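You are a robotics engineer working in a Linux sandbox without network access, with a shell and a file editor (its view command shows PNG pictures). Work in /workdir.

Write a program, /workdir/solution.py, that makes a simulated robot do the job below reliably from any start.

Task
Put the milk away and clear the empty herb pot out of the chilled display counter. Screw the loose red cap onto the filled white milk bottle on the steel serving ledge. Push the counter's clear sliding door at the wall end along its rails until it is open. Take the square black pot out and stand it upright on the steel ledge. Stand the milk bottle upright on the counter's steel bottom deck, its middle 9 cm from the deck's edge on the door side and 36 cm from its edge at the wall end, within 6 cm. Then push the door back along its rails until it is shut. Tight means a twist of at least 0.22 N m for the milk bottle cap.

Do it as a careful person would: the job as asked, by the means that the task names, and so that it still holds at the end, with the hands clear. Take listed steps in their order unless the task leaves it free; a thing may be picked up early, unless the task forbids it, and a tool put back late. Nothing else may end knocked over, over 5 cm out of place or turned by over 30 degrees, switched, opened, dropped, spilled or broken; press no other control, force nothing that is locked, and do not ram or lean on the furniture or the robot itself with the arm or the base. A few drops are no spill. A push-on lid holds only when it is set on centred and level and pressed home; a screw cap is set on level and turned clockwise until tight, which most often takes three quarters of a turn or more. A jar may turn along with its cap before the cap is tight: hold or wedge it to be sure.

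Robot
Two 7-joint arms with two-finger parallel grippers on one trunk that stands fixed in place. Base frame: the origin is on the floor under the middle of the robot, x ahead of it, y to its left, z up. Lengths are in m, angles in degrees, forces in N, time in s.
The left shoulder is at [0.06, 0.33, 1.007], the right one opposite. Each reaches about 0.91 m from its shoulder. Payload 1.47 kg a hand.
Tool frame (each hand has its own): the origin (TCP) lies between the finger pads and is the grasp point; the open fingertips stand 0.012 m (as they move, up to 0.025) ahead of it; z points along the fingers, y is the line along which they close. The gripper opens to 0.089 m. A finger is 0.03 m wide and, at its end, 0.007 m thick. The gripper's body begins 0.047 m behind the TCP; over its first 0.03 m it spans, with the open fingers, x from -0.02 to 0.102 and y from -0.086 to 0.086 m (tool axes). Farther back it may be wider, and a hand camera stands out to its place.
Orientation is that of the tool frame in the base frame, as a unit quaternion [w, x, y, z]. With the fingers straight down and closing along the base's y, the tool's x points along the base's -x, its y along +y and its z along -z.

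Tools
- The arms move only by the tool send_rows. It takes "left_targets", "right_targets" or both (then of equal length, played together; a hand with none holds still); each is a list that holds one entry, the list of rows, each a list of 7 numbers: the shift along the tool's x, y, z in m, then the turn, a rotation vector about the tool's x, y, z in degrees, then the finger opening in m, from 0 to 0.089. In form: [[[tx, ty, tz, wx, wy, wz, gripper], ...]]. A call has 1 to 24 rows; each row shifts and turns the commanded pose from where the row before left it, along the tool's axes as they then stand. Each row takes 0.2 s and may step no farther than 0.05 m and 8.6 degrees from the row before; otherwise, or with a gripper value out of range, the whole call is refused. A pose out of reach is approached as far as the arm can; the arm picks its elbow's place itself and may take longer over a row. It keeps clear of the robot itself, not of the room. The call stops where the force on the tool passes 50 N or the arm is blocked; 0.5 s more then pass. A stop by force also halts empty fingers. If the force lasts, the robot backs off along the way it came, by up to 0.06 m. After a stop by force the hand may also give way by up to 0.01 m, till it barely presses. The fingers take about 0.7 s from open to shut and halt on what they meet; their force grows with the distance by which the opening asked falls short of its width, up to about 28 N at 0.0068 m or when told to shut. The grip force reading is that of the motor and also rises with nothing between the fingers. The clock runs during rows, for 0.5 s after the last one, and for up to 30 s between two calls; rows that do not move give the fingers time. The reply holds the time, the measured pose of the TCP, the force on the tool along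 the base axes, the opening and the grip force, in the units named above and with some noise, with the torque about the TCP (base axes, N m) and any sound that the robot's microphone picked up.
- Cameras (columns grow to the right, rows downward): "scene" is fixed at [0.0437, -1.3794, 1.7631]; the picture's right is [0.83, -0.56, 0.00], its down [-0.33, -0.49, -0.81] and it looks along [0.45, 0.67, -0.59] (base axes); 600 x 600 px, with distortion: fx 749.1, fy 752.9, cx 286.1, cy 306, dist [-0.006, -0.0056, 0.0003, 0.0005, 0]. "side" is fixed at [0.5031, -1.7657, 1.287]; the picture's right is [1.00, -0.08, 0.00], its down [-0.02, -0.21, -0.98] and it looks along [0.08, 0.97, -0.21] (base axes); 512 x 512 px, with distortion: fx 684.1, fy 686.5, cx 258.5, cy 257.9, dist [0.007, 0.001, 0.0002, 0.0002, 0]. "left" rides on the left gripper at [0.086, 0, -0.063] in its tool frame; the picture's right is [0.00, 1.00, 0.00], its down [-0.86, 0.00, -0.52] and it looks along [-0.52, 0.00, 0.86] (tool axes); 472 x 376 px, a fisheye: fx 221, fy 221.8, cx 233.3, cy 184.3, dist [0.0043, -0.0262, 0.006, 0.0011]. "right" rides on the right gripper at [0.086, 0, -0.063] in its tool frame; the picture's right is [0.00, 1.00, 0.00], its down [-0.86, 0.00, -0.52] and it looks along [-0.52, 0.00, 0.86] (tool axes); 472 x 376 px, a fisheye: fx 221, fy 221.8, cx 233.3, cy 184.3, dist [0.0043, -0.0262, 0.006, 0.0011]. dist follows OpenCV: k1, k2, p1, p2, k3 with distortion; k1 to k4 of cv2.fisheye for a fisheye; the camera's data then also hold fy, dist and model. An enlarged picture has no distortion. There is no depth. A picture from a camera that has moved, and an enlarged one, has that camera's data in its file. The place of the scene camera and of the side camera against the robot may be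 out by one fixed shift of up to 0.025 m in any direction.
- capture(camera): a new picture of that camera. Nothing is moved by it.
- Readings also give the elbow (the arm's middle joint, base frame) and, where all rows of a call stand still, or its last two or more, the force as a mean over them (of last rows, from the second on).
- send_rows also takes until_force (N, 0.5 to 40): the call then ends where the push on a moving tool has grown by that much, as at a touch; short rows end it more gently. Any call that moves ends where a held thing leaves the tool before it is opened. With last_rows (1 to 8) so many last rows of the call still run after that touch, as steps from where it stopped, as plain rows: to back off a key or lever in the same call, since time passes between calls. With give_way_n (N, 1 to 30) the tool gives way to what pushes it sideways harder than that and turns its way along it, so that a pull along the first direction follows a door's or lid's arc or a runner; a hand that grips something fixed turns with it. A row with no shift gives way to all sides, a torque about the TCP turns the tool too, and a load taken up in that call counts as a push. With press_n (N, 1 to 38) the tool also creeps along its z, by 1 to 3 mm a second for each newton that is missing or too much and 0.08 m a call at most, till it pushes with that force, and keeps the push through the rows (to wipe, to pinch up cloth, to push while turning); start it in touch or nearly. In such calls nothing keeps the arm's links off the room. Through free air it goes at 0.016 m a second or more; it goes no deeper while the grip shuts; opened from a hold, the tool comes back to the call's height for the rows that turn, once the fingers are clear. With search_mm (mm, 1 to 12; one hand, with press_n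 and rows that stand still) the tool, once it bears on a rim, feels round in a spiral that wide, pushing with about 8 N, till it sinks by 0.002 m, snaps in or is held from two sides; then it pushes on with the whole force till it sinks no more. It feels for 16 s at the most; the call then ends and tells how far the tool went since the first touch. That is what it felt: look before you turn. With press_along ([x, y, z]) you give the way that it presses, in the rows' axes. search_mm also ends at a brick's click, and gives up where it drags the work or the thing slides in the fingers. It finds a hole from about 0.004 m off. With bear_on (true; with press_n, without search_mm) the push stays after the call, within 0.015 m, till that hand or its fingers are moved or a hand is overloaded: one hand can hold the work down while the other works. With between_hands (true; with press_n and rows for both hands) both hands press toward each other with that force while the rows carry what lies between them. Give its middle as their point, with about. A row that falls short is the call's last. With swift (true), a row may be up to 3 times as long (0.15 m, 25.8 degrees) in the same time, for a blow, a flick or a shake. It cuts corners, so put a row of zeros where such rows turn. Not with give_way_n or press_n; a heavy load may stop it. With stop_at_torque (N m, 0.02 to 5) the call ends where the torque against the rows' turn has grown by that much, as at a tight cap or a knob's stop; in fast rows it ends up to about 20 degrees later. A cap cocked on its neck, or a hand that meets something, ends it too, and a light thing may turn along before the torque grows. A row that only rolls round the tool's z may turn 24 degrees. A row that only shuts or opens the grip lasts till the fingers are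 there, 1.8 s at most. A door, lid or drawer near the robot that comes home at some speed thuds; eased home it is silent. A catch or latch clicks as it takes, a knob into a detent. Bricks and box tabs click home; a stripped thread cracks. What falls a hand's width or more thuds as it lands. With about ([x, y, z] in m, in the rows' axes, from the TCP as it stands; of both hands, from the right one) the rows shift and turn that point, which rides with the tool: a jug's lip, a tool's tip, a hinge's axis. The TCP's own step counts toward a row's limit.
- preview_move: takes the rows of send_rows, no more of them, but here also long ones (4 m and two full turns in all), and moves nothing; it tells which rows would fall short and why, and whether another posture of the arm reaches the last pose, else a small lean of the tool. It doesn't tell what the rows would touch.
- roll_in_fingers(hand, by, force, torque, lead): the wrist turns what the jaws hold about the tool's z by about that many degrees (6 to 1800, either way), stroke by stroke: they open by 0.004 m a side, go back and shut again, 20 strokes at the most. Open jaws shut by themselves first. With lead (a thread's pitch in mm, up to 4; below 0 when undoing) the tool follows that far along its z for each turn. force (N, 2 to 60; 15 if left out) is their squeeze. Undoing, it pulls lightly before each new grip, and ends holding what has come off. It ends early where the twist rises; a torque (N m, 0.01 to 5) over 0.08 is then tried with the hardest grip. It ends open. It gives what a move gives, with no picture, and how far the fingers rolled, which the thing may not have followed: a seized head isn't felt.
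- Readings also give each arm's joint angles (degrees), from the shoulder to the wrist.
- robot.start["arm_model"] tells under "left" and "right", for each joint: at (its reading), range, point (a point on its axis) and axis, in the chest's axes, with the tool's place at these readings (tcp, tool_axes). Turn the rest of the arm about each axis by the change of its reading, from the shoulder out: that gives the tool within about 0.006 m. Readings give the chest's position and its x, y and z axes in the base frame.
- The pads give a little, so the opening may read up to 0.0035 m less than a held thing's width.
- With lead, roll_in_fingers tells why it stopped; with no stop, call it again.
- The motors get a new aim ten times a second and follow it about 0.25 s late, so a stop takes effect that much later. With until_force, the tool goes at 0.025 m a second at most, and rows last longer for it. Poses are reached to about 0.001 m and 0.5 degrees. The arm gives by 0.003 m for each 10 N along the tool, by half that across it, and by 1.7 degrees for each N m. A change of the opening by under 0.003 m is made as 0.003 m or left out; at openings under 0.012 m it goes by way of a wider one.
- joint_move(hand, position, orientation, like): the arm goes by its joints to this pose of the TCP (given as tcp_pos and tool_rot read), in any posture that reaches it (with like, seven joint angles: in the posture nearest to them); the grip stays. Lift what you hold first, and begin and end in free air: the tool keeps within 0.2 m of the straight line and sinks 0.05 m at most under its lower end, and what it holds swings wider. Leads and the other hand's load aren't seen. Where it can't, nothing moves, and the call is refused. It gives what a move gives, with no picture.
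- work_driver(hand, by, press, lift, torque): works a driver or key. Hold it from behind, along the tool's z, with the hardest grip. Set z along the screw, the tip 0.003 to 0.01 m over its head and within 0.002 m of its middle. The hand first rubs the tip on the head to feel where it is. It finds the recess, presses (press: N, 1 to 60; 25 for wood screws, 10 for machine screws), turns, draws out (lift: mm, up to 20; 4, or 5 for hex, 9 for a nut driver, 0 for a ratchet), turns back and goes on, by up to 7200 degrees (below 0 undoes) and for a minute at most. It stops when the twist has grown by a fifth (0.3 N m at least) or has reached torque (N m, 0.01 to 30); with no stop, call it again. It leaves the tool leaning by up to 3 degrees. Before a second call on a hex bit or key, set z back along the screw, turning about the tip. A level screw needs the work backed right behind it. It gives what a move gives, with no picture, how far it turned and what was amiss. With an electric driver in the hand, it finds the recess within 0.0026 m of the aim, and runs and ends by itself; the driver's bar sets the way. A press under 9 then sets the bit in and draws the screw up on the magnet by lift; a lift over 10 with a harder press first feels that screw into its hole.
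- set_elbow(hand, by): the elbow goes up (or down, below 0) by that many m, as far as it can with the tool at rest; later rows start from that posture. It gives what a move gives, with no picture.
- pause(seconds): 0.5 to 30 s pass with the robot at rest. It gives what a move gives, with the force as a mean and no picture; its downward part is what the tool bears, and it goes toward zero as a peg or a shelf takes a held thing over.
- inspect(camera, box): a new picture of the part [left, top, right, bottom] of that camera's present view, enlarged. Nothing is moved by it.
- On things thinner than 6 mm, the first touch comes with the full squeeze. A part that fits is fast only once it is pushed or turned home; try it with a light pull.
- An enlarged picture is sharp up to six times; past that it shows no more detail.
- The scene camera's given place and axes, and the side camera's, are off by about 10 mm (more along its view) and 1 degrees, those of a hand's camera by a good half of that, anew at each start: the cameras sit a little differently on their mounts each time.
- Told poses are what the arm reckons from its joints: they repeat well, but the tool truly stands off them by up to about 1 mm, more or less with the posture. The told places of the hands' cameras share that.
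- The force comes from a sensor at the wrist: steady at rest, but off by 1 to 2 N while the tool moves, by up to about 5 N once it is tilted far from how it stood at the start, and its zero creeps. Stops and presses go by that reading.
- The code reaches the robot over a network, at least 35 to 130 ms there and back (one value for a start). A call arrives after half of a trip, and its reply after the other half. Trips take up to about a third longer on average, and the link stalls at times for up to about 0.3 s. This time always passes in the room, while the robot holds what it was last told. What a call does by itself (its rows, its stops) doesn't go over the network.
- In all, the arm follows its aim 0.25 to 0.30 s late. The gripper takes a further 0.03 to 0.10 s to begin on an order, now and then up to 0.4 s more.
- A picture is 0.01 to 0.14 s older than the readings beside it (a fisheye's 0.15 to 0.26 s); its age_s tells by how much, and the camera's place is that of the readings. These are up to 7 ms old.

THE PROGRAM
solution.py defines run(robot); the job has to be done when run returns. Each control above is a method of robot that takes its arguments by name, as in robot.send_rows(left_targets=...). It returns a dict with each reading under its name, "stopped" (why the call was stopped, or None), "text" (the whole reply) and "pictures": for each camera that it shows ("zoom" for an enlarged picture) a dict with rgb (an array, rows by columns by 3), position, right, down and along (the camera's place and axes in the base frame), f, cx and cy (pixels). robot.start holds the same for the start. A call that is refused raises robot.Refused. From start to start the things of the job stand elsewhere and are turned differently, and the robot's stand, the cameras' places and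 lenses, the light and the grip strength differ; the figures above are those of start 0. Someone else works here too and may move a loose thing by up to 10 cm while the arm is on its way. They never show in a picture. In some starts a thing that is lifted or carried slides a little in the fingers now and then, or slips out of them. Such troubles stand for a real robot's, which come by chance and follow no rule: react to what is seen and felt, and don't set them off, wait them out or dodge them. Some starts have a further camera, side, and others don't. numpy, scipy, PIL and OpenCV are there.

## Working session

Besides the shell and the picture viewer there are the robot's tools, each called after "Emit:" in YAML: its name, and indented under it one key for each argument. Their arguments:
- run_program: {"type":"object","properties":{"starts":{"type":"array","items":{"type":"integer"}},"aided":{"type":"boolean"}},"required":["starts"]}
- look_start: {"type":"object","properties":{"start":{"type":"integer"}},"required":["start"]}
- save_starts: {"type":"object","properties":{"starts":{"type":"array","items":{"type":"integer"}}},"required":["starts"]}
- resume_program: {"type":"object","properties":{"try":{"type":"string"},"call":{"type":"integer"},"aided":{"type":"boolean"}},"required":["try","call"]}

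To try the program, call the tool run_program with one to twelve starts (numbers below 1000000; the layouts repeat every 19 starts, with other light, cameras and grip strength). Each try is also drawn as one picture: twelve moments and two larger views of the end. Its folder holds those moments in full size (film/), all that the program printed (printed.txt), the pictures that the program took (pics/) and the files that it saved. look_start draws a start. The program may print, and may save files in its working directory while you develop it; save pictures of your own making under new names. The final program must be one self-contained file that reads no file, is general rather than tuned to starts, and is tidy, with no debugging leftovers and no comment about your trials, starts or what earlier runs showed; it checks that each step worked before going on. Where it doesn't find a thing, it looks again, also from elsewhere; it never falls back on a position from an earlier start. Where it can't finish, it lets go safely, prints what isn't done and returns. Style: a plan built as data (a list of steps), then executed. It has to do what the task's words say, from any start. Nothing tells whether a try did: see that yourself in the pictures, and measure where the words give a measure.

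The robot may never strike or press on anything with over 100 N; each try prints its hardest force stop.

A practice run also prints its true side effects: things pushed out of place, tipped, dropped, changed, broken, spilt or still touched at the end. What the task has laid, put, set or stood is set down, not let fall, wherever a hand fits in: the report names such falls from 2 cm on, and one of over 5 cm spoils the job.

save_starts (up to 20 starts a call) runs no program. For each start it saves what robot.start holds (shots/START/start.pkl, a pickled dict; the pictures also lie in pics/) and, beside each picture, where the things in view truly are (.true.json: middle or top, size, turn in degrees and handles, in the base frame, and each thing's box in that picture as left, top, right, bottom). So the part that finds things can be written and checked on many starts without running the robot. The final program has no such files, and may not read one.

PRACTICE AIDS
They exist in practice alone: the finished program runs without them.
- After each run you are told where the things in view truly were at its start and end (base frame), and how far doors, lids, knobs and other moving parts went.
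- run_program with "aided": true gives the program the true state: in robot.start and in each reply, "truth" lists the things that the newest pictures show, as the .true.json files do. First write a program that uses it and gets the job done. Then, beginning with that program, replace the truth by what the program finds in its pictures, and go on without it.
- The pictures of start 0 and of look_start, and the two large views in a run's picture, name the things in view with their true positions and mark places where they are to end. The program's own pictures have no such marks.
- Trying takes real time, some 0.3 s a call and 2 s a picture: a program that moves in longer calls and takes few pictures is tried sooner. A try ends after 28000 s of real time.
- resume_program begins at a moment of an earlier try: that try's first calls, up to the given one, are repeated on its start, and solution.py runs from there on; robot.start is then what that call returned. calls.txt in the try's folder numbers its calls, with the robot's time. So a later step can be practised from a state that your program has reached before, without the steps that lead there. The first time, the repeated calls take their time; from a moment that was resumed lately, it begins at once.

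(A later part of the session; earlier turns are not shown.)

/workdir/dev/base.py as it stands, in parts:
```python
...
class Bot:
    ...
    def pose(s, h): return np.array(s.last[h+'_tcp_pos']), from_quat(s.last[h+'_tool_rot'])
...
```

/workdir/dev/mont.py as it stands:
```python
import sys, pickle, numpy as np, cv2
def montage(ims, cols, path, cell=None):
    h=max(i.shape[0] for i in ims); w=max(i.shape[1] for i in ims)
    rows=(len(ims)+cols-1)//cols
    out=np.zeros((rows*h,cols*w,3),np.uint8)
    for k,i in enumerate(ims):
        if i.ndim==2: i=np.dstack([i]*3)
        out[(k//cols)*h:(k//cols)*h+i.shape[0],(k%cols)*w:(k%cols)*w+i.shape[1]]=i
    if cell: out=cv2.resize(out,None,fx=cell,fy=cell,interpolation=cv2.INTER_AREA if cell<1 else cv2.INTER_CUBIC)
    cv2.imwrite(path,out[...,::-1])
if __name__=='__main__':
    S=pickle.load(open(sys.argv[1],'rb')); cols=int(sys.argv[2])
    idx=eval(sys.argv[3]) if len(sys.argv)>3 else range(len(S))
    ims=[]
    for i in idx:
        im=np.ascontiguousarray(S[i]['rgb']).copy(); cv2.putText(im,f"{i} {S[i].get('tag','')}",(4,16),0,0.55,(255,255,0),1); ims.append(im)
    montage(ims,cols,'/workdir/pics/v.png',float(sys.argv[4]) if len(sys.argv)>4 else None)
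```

View /workdir/pics/v.png

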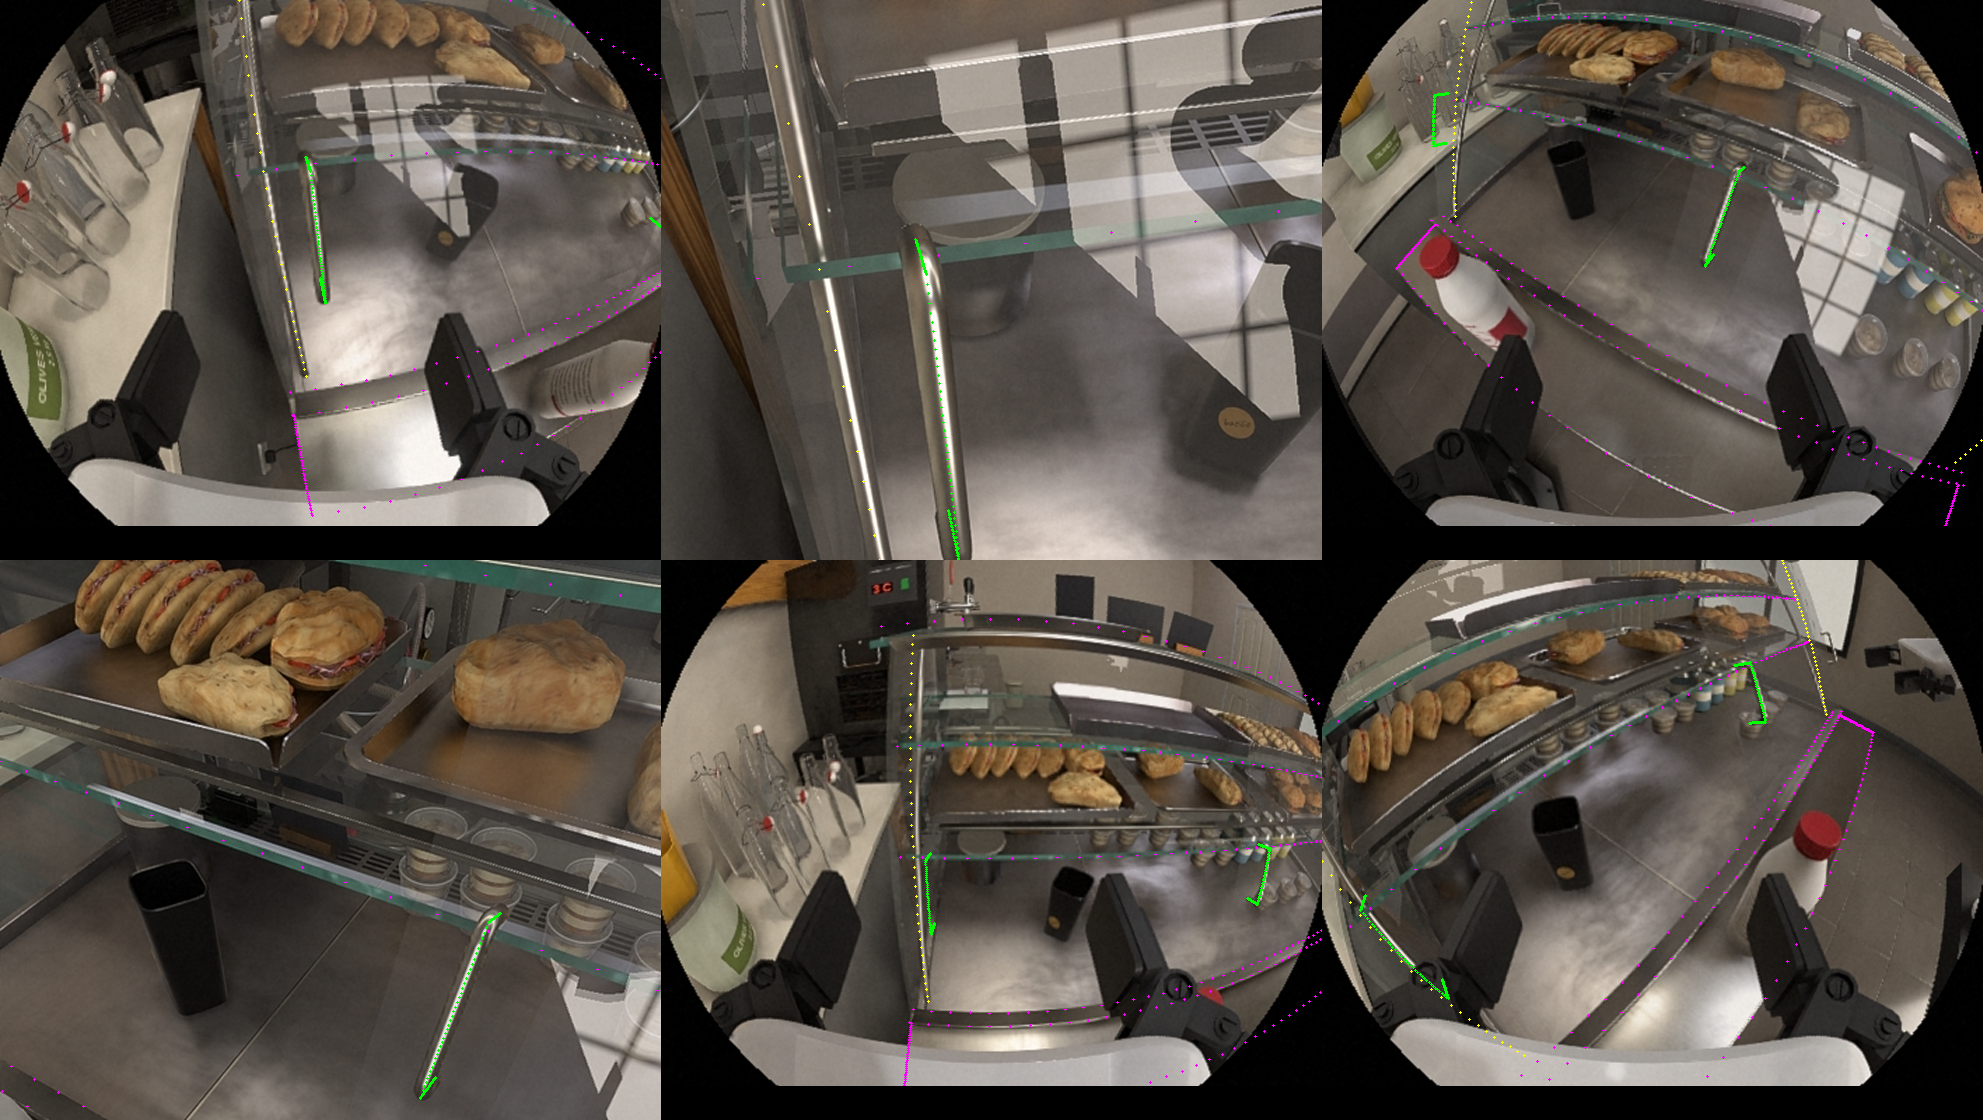

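Emit:
save_starts:
  starts: [19,20,21,22,23,24,25,26,27,28,29,30,31,32,33,34,35,36,37,51]

```text
shots/19: start.pkl, pics/000_scene.true.json, pics/000_right.true.json, pics/000_left.true.json, pics/000_side.true.json
shots/20: start.pkl, pics/000_scene.true.json, pics/000_right.true.json, pics/000_left.true.json, pics/000_side.true.json
shots/21: start.pkl, pics/000_scene.true.json, pics/000_right.true.json, pics/000_left.true.json, pics/000_side.true.json
shots/22: start.pkl, pics/000_scene.true.json, pics/000_right.true.json, pics/000_left.true.json, pics/000_side.true.json
shots/23: start.pkl, pics/000_scene.true.json, pics/000_right.true.json, pics/000_left.true.json, pics/000_side.true.json
shots/24: start.pkl, pics/000_scene.true.json, pics/000_right.true.json, pics/000_left.true.json, pics/000_side.true.json
shots/25: start.pkl, pics/000_scene.true.json, pics/000_right.true.json, pics/000_left.true.json, pics/000_side.true.json
shots/26: start.pkl, pics/000_scene.true.json, pics/000_right.true.json, pics/000_left.true.json, pics/000_side.true.json
shots/27: start.pkl, pics/000_scene.true.json, pics/000_right.true.json, pics/000_left.true.json, pics/000_side.true.json
shots/28: start.pkl, pics/000_scene.true.json, pics/000_right.true.json, pics/000_left.true.json, pics/000_side.true.json
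shots/29: start.pkl, pics/000_scene.true.json, pics/000_right.true.json, pics/000_left.true.json, pics/000_side.true.json
shots/30: start.pkl, pics/000_scene.true.json, pics/000_right.true.json, pics/000_left.true.json
shots/31: start.pkl, pics/000_scene.true.json, pics/000_right.true.json, pics/000_left.true.json, pics/000_side.true.json
shots/32: start.pkl, pics/000_scene.true.json, pics/000_right.true.json, pics/000_left.true.json, pics/000_side.true.json
shots/33: start.pkl, pics/000_scene.true.json, pics/000_right.true.json, pics/000_left.true.json, pics/000_side.true.json
shots/34: start.pkl, pics/000_scene.true.json, pics/000_right.true.json, pics/000_left.true.json, pics/000_side.true.json
shots/35: start.pkl, pics/000_scene.true.json, pics/000_right.true.json, pics/000_left.true.json, pics/000_side.true.json
shots/36: start.pkl, pics/000_scene.true.json, pics/000_right.true.json, pics/000_left.true.json, pics/000_side.true.json
shots/37: start.pkl, pics/000_scene.true.json, pics/000_right.true.json, pics/000_left.true.json, pics/000_side.true.json
shots/51: start.pkl, pics/000_scene.true.json, pics/000_right.true.json, pics/000_left.true.json, pics/000_side.true.json
```

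```bash
mkdir -p /workdir/dev/src; cd /workdir/dev; cat > src/a_head.py <<'E'
"""Cap the milk, take the herb pot out of the display counter and put the milk in.

The job is the list PLAN at the end of this file. Everything is located with the
two hand cameras, and every arm motion is first tried on a model of the arms and
the counter. Lengths are in metres; named angles are in degrees.
"""
import copy
import itertools
import math
from collections import namedtuple

import cv2
import numpy as np
from scipy.ndimage import map_coordinates, maximum_filter
from scipy.optimize import least_squares, minimize
from scipy.spatial.transform import Rotation

HANDS = ("left", "right")
OTHER = {"left": "right", "right": "left"}
UP = np.array([0.0, 0.0, 1.0])
WIDE_OPEN = 0.089

# The counter's build, in its own frame: the origin lies on the floor under the
# ledge's front corner at the wall end, x runs into the counter, y toward the wall.
LEDGE_TOP, LEDGE_DEPTH, LEDGE_LENGTH, LEDGE_MIDDLE = 0.71, 0.14, 1.27, 0.065
RAIL_TOP, RAIL_BACK = 0.728, 0.17
DECK_TOP, DECK_FRONT, DECK_END = 0.68, 0.22, -0.045
SHELF_EDGES = ((0.320, 0.931), (0.396, 1.070))
DOOR_SLANT, DOOR_TRAVEL = 26.6, 0.54
HANDLE_SHUT = np.array([0.236, -0.055, 0.941])
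MILK_GOAL = np.array([DECK_FRONT + 0.09, DECK_END - 0.36])

# The loose things; heights count from a thing's foot.
CAP_RADIUS, CAP_HEIGHT = 0.021, 0.016
BOTTLE_RADIUS, BOTTLE_HEIGHT = 0.039, 0.23
COLLAR_RADIUS, COLLAR_HEIGHT = 0.0207, 0.2147
TIGHT_CAP_HEIGHT = 0.225
POT_HEIGHT, POT_HALF_TOP, POT_HALF_FOOT, POT_CORNER = 0.15, 0.034, 0.027, 0.011


class Trouble(Exception):
    """A step cannot be finished."""


# --------------------------------------------------------------------------- geometry

Pose = namedtuple("Pose", "p R")


def unit(v):
    return np.asarray(v, float) / np.linalg.norm(v, axis=-1, keepdims=True)


def turn(vector):
    return Rotation.from_rotvec(vector).as_matrix()


def turn_vector(R):
    return Rotation.from_matrix(R).as_rotvec()


def spin(angle):
    return turn(math.radians(angle) * UP)


def aim(heading, pitch, camera_up=True):
    """Tool axes for fingers that point along a heading, dip by pitch and close level."""
    a, b = math.radians(heading), math.radians(pitch)
    z = np.array([math.cos(a) * math.cos(b), math.sin(a) * math.cos(b), -math.sin(b)])
    y = np.array([math.sin(a), -math.cos(a), 0.0]) * (1 if camera_up else -1)
    return np.column_stack([np.cross(y, z), y, z])


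def shifted(pose, by):
    return Pose(pose.p + by, pose.R)


def backed(pose, distance):
    return Pose(pose.p - distance * pose.R[:, 2], pose.R)


def at_height(point, z):
    return np.array([point[0], point[1], z])


def between(a, b, count):
    """count evenly spaced poses after a, the last of them b."""
    w = turn_vector(a.R.T @ b.R)
    return [Pose(a.p + (b.p - a.p) * i / count, a.R @ turn(w * i / count))
            for i in range(1, count + 1)]


def apart(a, b):
    """Distance and angle between two poses."""
    return np.linalg.norm(b.p - a.p), math.degrees(np.linalg.norm(turn_vector(a.R.T @ b.R)))


class Frame:
    """An upright frame: where it stands on the floor and how it is turned."""

    def __init__(self, x, y, yaw):
        self.origin, self.yaw, self.R = np.array([x, y, 0.0]), float(yaw), spin(yaw)

    def to_base(self, local):
        return np.asarray(local, float) @ self.R.T + self.origin

    def to_local(self, points):
        return (np.asarray(points, float) - self.origin) @ self.R


E
cat > src/b_view.py <<'E'
# --------------------------------------------------------------------------- pictures

class View:
    """A picture with the camera that took it."""

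    def __init__(self, picture, hand=None):
        self.rgb, self.hand = np.asarray(picture["rgb"]), hand
        self.told = Pose(np.asarray(picture["position"], float),
                         np.column_stack([picture[k] for k in ("right", "down", "along")]))
        self.p, self.R = self.told
        self.focal = np.array([picture["f"], picture.get("fy", picture["f"])])
        self.centre = np.array([picture["cx"], picture["cy"]])
        self.fisheye = picture.get("model") == "fisheye"
        self.dist = picture["dist"] if self.fisheye else None
        self.size = np.array(self.rgb.shape[1::-1])

    def mounted(self, mount):
        """This view with its camera shifted and turned on its mount."""
        view = copy.copy(self)
        view.p, view.R = self.told.p + self.told.R @ mount[:3], self.told.R @ turn(mount[3:])
        return view

    def _bend(self, angle):
        k, a2 = self.dist, angle * angle
        return 1 + a2 * (k[0] + a2 * (k[1] + a2 * (k[2] + a2 * k[3])))

    def project(self, points):
        q = (np.asarray(points, float) - self.p) @ self.R
        side = np.hypot(q[..., 0], q[..., 1]) + 1e-9
        angle = np.minimum(np.arctan2(side, q[..., 2]), 1.5)
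        radius = angle * self._bend(angle) if self.fisheye else np.tan(angle)
        return q[..., :2] * (radius / side)[..., None] * self.focal + self.centre

    def rays(self, pixels):
        q = (np.asarray(pixels, float) - self.centre) / self.focal
        radius = np.linalg.norm(q, axis=-1) + 1e-9
        angle = radius if self.fisheye else np.arctan(radius)
        for _ in range(8 if self.fisheye else 0):
            angle = radius / self._bend(angle)
        flat = q * (np.sin(angle) / radius)[..., None]
        return np.concatenate([flat, np.cos(angle)[..., None]], -1) @ self.R.T

    def shows(self, pixels):
        """Which pixels lie in the picture and are not hidden by the open gripper."""
        inside = np.all((pixels > 2) & (pixels < self.size - 3), -1)
        if not self.fisheye:
            return inside
        u, v = np.moveaxis((pixels - self.centre) / self.focal, -1, 0)
        fingers = (v > 0.12) & (np.abs(u) > 0.36) & (np.abs(u) < 0.55 + 0.8 * v)
        return inside & (np.hypot(u, v) < 1.03) & (v < 0.56) & ~fingers

    def sample(self, image, points):
        """An image's values where the points fall, and whether they show."""
        pixels = self.project(points)
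        values = map_coordinates(image, [pixels[..., 1], pixels[..., 0]], order=1, mode="nearest")
        return values, self.shows(pixels)

    def colours(self, blur=0.7):
        return np.moveaxis(cv2.GaussianBlur(self.rgb.astype(np.float32), (0, 0), blur), -1, 0)

    def brightness(self, blur=0.7):
        return np.log(self.colours(blur).mean(0) + 12)

    def redness(self, blur=0.7):
        r, g, b = self.colours(blur)
        return (r - np.maximum(g, b)) / (r + np.maximum(g, b) + 20)

    def greenness(self, blur=0.7):
        r, g, b = self.colours(blur)
        return (g - r) / (g + r + 20)


E
cat > common.py <<'E'
import glob, json, pickle, sys, time, os
sys.path.insert(0,'/workdir/dev')
from mont import montage
exec(''.join(open(f).read() for f in sorted(glob.glob('/workdir/dev/src/*.py'))))
STARTS=sorted(int(d) for d in os.listdir('/workdir/shots'))
def start(i): return pickle.load(open(f'/workdir/shots/{i}/start.pkl','rb'))
def true(i):
    T={}
    for j in (i%19+19,i%19,i):
      for f in glob.glob(f'/workdir/shots/{j}/pics/*.true.json'):
        for t in json.load(open(f))['things']: T[t['name']]=t
    L=T['steel serving ledge']; o=np.array(L['top'])-spin(L['yaw'])@[0.065,-0.635,0]
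    F=Frame(o[0],o[1],L['yaw'])
    cap=np.array(T['milk bottle cap']['centre']) if 'milk bottle cap' in T else F.to_base([0.06,-0.573,0.718])
    return dict(counter=F,bottle=np.array(T['milk bottle']['centre']),cap=cap,pot=np.array(T['square herb pot']['centre']),potyaw=T['square herb pot']['yaw'],hascap='milk bottle cap' in T)
E
cat > t4.py <<'E'
from common import *
for i in STARTS:
    if i>=19:
        a,b=true(i),true(i%19); F=a['counter']
        print(i,F.origin[:2].round(3),F.yaw,F.to_local(a['bottle'])[:2].round(3),F.to_local(a['cap'])[:2].round(3),a['hascap'],F.to_local(a['pot'])[:2].round(3),(a['potyaw']-F.yaw)%90,np.abs(a['pot']-b['pot']).max(),{start(i)['pictures'][h]['f'] for h in HANDS})
ims=[]
for i in (0,13,26,31,35,51):
    F=true(i)['counter']; s=start(i)
    X,Y=np.meshgrid(np.arange(-0.12,0.45,0.004),np.arange(0.15,-1.42,-0.004),indexing='ij')
    for h in HANDS:
        v=View(s['pictures'][h],h)
        for z,img,k in ((0.71,v.brightness(),lambda a:(a-3)*100),(0.931,v.greenness(),lambda a:128+a*700)):
            a,ok=v.sample(img,F.to_base(np.stack([X,Y,X*0+z],-1)))
            ims.append((np.clip(k(a),0,255)*ok).astype(np.uint8)[::-1])
montage(ims,4,'../pics/v.png')
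E
python3 t4.py
```

```text
19 [0.49  0.323] 0.0 [ 0.068 -0.366] [ 0.06  -0.573] True [ 0.359 -0.28 ] 57.0 0.0 {221.0}
20 [0.54  0.372] 0.0 [ 0.088 -0.439] [ 0.06  -0.572] True [ 0.331 -0.196] 11.0 0.0 {221.0}
21 [0.49  0.323] 0.0 [ 0.043 -0.395] [ 0.06  -0.573] True [ 0.271 -0.383] 16.0 0.0 {221.0}
22 [0.49  0.323] 0.0 [ 0.052 -0.361] [ 0.06  -0.573] True [ 0.315 -0.353] 43.0 0.0 {221.0}
23 [0.49  0.272] 0.0 [ 0.046 -0.39 ] [ 0.06  -0.573] False [ 0.308 -0.419] 4.0 0.0 {221.0}
24 [0.49  0.372] 0.0 [ 0.093 -0.403] [ 0.06  -0.572] True [ 0.351 -0.245] 88.0 0.0 {221.0}
25 [0.49  0.272] 0.0 [ 0.082 -0.36 ] [ 0.06  -0.573] False [ 0.27  -0.418] 79.0 0.0 {221.0}
26 [0.54  0.272] 0.0 [ 0.083 -0.426] [ 0.06  -0.572] True [ 0.263 -0.068] 58.0 0.0 {221.0}
27 [0.49  0.323] 0.0 [ 0.085 -0.421] [ 0.06  -0.573] True [ 0.379 -0.302] 39.0 0.0 {221.0}
28 [0.49  0.372] 0.0 [ 0.08  -0.349] [ 0.06  -0.572] True [ 0.278 -0.467] 21.0 0.0 {221.0}
29 [0.49  0.372] 0.0 [ 0.045 -0.471] [ 0.06  -0.572] True [ 0.349 -0.201] 21.0 0.0 {221.0}
30 [0.49  0.272] 0.0 [ 0.055 -0.397] [ 0.06  -0.572] True [ 0.328 -0.401] 66.0 0.0 {221.0}
31 [0.49  0.372] 0.0 [ 0.033 -0.47 ] [ 0.06  -0.573] False [ 0.284 -0.243] 72.0 0.0 {221.0}
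32 [0.154 0.539] 45.0 [ 0.059 -0.484] [ 0.06  -0.573] False [ 0.416 -0.334] 87.0 0.0 {221.0}
33 [0.49  0.372] 0.0 [ 0.053 -0.46 ] [ 0.06  -0.573] False [ 0.253 -0.398] 75.0 0.0 {221.0}
34 [0.49  0.372] 0.0 [ 0.074 -0.461] [ 0.06  -0.573] False [ 0.367 -0.295] 7.0 0.0 {221.0}
35 [0.49  0.323] 0.0 [ 0.066 -0.363] [ 0.06  -0.573] False [ 0.353 -0.076] 51.0 0.0 {221.0}
36 [0.49  0.323] 0.0 [ 0.037 -0.446] [ 0.06  -0.573] True [ 0.266 -0.336] 29.0 0.0 {221.0}
37 [0.49  0.323] 0.0 [ 0.091 -0.465] [ 0.06  -0.573] False [ 0.288 -0.249] 24.0 0.0 {221.0}
51 [0.154 0.539] 45.0 [ 0.059 -0.484] [ 0.06  -0.572] True [ 0.416 -0.334] 87.0 0.0 {221.0}
```

View /workdir/pics/v.png

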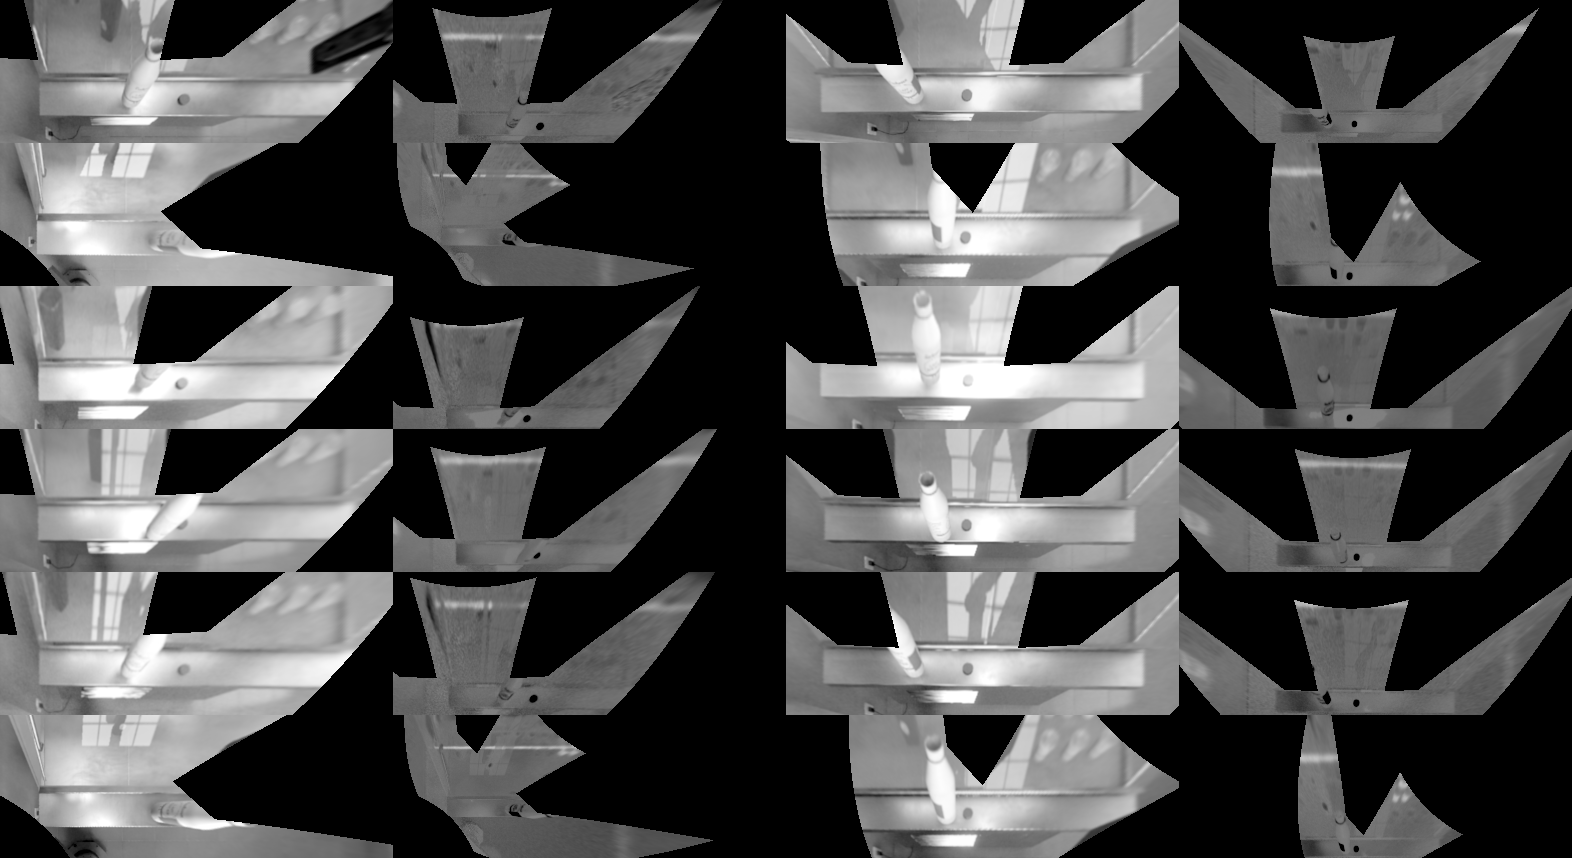

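```bash
cd /workdir/dev; cat > src/c_find.py <<'E'
# --------------------------------------------------------------------------- finding things

def counter_score(views, images, poses, gap):
    """How well the ledge's bright outline and the shelves' green edges fit each pose."""
    along = np.linspace(-LEDGE_LENGTH + 0.02, -0.02, 60)
    across = np.linspace(0.015, LEDGE_DEPTH - 0.025, 12)
    rise = np.array([0.6, 0.0, 0.8]) * (gap + 0.004)

    def line(x, y, z):
        return np.stack(np.broadcast_arrays(x, y, z), -1)

    edges = [(line(0.0, along, LEDGE_TOP), np.array([gap, 0, 0]), 1.0),
             (line(across, 0.0, LEDGE_TOP), np.array([0, -gap, 0]), 0.5),
             (line(across, -LEDGE_LENGTH, LEDGE_TOP), np.array([0, gap, 0]), 0.2)]
    angle = np.radians(poses[:, 2:3])
    cos, sin = np.cos(angle), np.sin(angle)

    def look(view, image, local):
        x, y, z = local.T
        return view.sample(image, line(poses[:, :1] + cos * x - sin * y,
                                       poses[:, 1:2] + sin * x + cos * y, z))

    score = np.zeros(len(poses))
    for view, (bright, green) in zip(views, images):
        for points, inward, weight in edges:
            (a, seen), (b, also) = (look(view, bright, points + s * inward) for s in (1, -1))
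            score += weight * np.mean(np.tanh((a - b) / 0.5) * (seen & also), 1)
        for x, z in SHELF_EDGES:
            (a, seen), (b, _), (c, _) = (look(view, green, line(x, along, z) + s * rise)
                                         for s in (0, 1, -1))
            score += 1.5 * np.mean(np.tanh((a - (b + c) / 2) / 0.15) * seen, 1)
    return score / len(views)


def refine_counter(views, frame, gaps):
    """The best counter pose near the given one, and its score."""
    pose = np.array([*frame.origin[:2], frame.yaw])
    for gap in gaps:
        images = [(v.brightness(gap * 130), v.greenness(gap * 130)) for v in views]
        simplex = pose + np.vstack([np.zeros(3), np.diag([gap, gap, gap * 80])])
        best = minimize(lambda x: -counter_score(views, images, x[None], gap)[0], pose,
                        method="Nelder-Mead",
                        options={"initial_simplex": simplex, "xatol": 2e-3, "fatol": 1e-4})
        pose = best.x
    return Frame(*pose), -best.fun


def find_counter(views):
    """Search all places and turns in front of the robot for the counter."""
    gap = 0.016
    images = [(v.brightness(2.0), v.greenness(2.0)) for v in views]
    middle = np.mean([v.p for v in views], 0)

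    def poses(yaw, distance, slide):
        yaw, distance, slide = (a.ravel() for a in np.meshgrid(yaw, distance, slide))
        cos, sin = np.cos(np.radians(yaw)), np.sin(np.radians(yaw))
        return np.column_stack([middle[0] + cos * distance - sin * slide,
                                middle[1] + sin * distance + cos * slide, yaw])

    yaws, distances = np.arange(-90, 91, 2.0), np.arange(-0.15, 0.6, 0.01)
    rough = counter_score(views, images, poses(yaws, distances, LEDGE_LENGTH / 2), gap)
    rough = rough.reshape(len(distances), len(yaws))
    peaks = np.argwhere(rough == maximum_filter(rough, 7))
    found = []
    for i, j in sorted(peaks, key=lambda k: -rough[k[0], k[1]])[:3]:
        row = poses(yaws[j], distances[i], np.arange(-0.2, 1.4, 0.006))
        best = row[np.argmax(counter_score(views, images, row, gap))]
        found.append(refine_counter(views, Frame(*best), [0.012]))
    return max(found, key=lambda f: f[1])


def disc_kernel(inner, outer, pitch):
    steps = np.arange(-math.ceil(outer / pitch), math.ceil(outer / pitch) + 1) * pitch
    radius = np.hypot(*np.meshgrid(steps, steps))
    kernel = ((radius >= inner) & (radius <= outer)).astype(np.float32)
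    return kernel / kernel.sum()


def spot_red(view, counter, height, hollow):
    """Places over the ledge where a red disc or ring shows at this height, best first."""
    pitch = 0.002
    x, y = np.meshgrid(np.arange(-0.07, LEDGE_DEPTH + 0.07, pitch),
                       np.arange(-LEDGE_LENGTH - 0.04, 0.04, pitch))
    points = counter.to_base(np.stack([x, y, np.full_like(x, height)], -1))
    red, seen = view.sample(view.redness(0.5), points)
    red = np.clip(red - np.median(red[seen]) if seen.any() else red, 0, 0.3) * seen / 0.3

    def mean(inner, outer):
        return cv2.filter2D(red.astype(np.float32), -1, disc_kernel(inner, outer, pitch))

    if hollow:
        score = 2 * (mean(0.017, 0.023) - mean(0, 0.013) - mean(0.027, 0.036))
    else:
        score = mean(0, 0.019) - 1.5 * mean(0.03, 0.042)
    score[(x < -0.02) | (x > LEDGE_DEPTH + 0.02)] = 0
    peaks = (score == maximum_filter(score, 21)) & (score > 0.12)
    return sorted(zip(score[peaks], map(tuple, points[peaks])), reverse=True)[:3]


E
cat > t5.py <<'E'
from common import *
for i in STARTS:
    T=true(i); F=T['counter']; s=start(i); t=time.time()
    V=[View(s['pictures'][h],h) for h in HANDS]
    G,sc=find_counter(V); t=time.time()-t
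    e=F.to_local(G.to_base([0.1,-0.3,0]))-[0.1,-0.3,0]
    o=f"{i} {t:.1f}s sc {sc:.2f} e {(e[:2]*1000).round()} {G.yaw-F.yaw:.1f} "
    for n,z,hol in (('cap',0.722,False),('bottle',0.9247,True)):
        o+=' | '+n
        for v in V:
            o+=' '+v.hand[0]+':'+','.join(f"{a:.2f}({np.linalg.norm(np.array(p[:2])-T[n][:2])*1000:.0f})" for a,p in spot_red(v,G,z,hol))
    print(o)
E
python3 t5.py
```

```text
0 4.0s sc 0.64 e [-1.  3.] 2.7  | cap l:0.98(16) r:0.99(4),0.59(205) | bottle l:0.30(13) r:0.39(126)
1 4.1s sc 1.09 e [-7. -1.] 0.7  | cap l:0.95(10) r:0.97(2),0.16(128) | bottle l: r:0.37(2)
2 3.7s sc 1.21 e [ 4. -1.] 0.7  | cap l:0.96(8) r:0.90(3) | bottle l:0.23(5) r:
3 3.8s sc 1.03 e [6. 6.] -0.3  | cap l:0.97(7) r:0.78(4) | bottle l:0.28(5) r:0.20(2)
4 4.5s sc 1.09 e [ 3. -8.] 0.4  | cap l:0.96(7),0.84(176) r:0.97(6),0.42(217) | bottle l: r:
5 3.4s sc 1.29 e [-5. -5.] 0.6  | cap l:0.94(13) r:0.91(4),0.13(173) | bottle l: r:0.19(2)
6 3.8s sc 1.08 e [ 6. -3.] 0.2  | cap l:0.94(6) r:0.95(8) | bottle l: r:0.24(8)
7 4.0s sc 1.06 e [-7. -6.] 0.4  | cap l:0.96(15) r:0.87(17) | bottle l: r:0.33(12)
8 3.8s sc 1.18 e [-5.  3.] 1.0  | cap l:0.90(12),0.43(177) r:0.55(4) | bottle l:0.34(134),0.28(125),0.24(9) r:0.39(5)
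9 4.3s sc 1.07 e [5. 1.] -0.6  | cap l:0.95(2),0.87(203) r:0.94(8),0.73(235) | bottle l:0.31(7),0.18(88) r:
10 4.3s sc 0.83 e [ -2. -10.] 0.1  | cap l:0.92(15),0.64(97) r:0.98(15),0.20(134) | bottle l: r:0.34(13),0.14(93)
11 4.2s sc 0.78 e [0. 1.] 0.2  | cap l:0.96(12) r:0.99(9) | bottle l:0.22(7) r:
12 4.3s sc 1.27 e [ 3. -3.] 0.5  | cap l:0.74(12) r:0.90(3) | bottle l:0.13(10) r:0.27(1)
13 4.3s sc 0.90 e [0. 6.] 0.3  | cap l:0.52(58) r:0.98(9),0.78(120) | bottle l:0.33(168),0.31(169) r:0.20(12)
14 3.6s sc 0.95 e [-3.  5.] 0.7  | cap l:0.95(14) r:0.85(13) | bottle l: r:0.39(14)
15 3.9s sc 1.13 e [4. 4.] 0.3  | cap l:0.95(6),0.36(131) r:0.95(1) | bottle l:0.29(147),0.16(121) r:0.22(9)
16 4.1s sc 1.08 e [-11. -15.] 0.4  | cap l:0.97(8) r:0.83(188),0.77(21) | bottle l: r:0.34(19),0.15(110)
17 4.2s sc 1.10 e [-3. -7.] 0.8  | cap l:0.93(14) r:0.97(4),0.35(106) | bottle l: r:
18 4.5s sc 1.12 e [ 0. -5.] 0.4  | cap l:0.96(16) r:0.98(7) | bottle l: r:0.35(6)
19 4.0s sc 1.10 e [-1.  9.] 0.4  | cap l:0.97(12) r:0.87(5),0.49(199) | bottle l:0.21(11) r:0.17(3)
20 4.0s sc 1.17 e [-5. -6.] 0.7  | cap l:0.94(11) r:0.98(13),0.16(125) | bottle l: r:0.33(16)
21 3.8s sc 1.23 e [ 6. -4.] 0.1  | cap l:0.96(2) r:0.81(6) | bottle l: r:0.30(6)
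22 3.5s sc 0.91 e [ 2. -7.] 0.0  | cap l:0.97(7) r:0.95(11) | bottle l:0.16(7),0.14(41) r:
23 3.7s sc 1.15 e [-1.  3.] 0.9  | cap l:0.94(11),0.82(175) r:0.70(9),0.61(224) | bottle l:0.16(9) r:0.42(9)
24 3.5s sc 1.04 e [7. 7.] 1.0  | cap l:0.93(6) r:0.98(8) | bottle l: r:
25 3.5s sc 1.14 e [-5.  6.] 0.8  | cap l:0.96(10) r:0.97(9) | bottle l:0.31(7) r:0.34(5)
26 4.0s sc 1.17 e [1. 5.] 0.1  | cap l:0.94(12) r:0.53(4) | bottle l: r:0.28(10)
27 4.2s sc 1.04 e [-6.  2.] -0.2  | cap l:0.98(11),0.60(167) r:0.74(15) | bottle l:0.37(151),0.16(125) r:0.32(12)
28 3.9s sc 1.28 e [0. 2.] 0.5  | cap l:0.83(7),0.80(213) r:0.74(6),0.70(241) | bottle l:0.26(5),0.18(90) r:
29 3.5s sc 0.95 e [ 5. 10.] -0.5  | cap l:0.96(1),0.87(98) r:0.89(7),0.65(135) | bottle l:0.24(6) r:0.44(1)
30 3.9s sc 1.07 e [ 2. -5.] 0.1  | cap l:0.98(6) r:0.99(6),0.14(165) | bottle l:0.27(4) r:0.20(5),0.14(43)
31 3.7s sc 1.10 e [ 8. -0.] -0.2  | cap l:0.65(3) r:0.96(4) | bottle l: r:0.30(2)
32 3.7s sc 0.93 e [ 2. -6.] 0.2  | cap l:0.59(68),0.15(120) r:0.96(8),0.82(107) | bottle l:0.26(112),0.25(121),0.21(10) r:
33 3.4s sc 0.99 e [-1.  1.] 1.2  | cap l:0.94(8) r:0.98(9) | bottle l: r:0.36(7)
34 3.3s sc 0.97 e [-6. -6.] 0.5  | cap l:0.98(13),0.29(135) r:0.93(7) | bottle l:0.31(140),0.23(121) r:0.30(7)
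35 3.9s sc 1.11 e [ 1. -3.] -0.4  | cap l:0.94(9) r:0.98(7),0.68(206) | bottle l: r:0.14(2)
36 3.6s sc 1.08 e [9. 6.] 0.3  | cap l:0.90(9) r:0.97(5),0.36(106) | bottle l: r:0.19(11)
37 3.9s sc 1.31 e [4. 3.] 0.4  | cap l:0.94(5) r:0.78(3) | bottle l: r:0.20(5)
51 3.6s sc 0.84 e [ -2. -12.] -0.7  | cap l:0.57(60) r:0.95(13),0.74(109) | bottle l:0.36(144),0.35(144) r:0.19(18)
```

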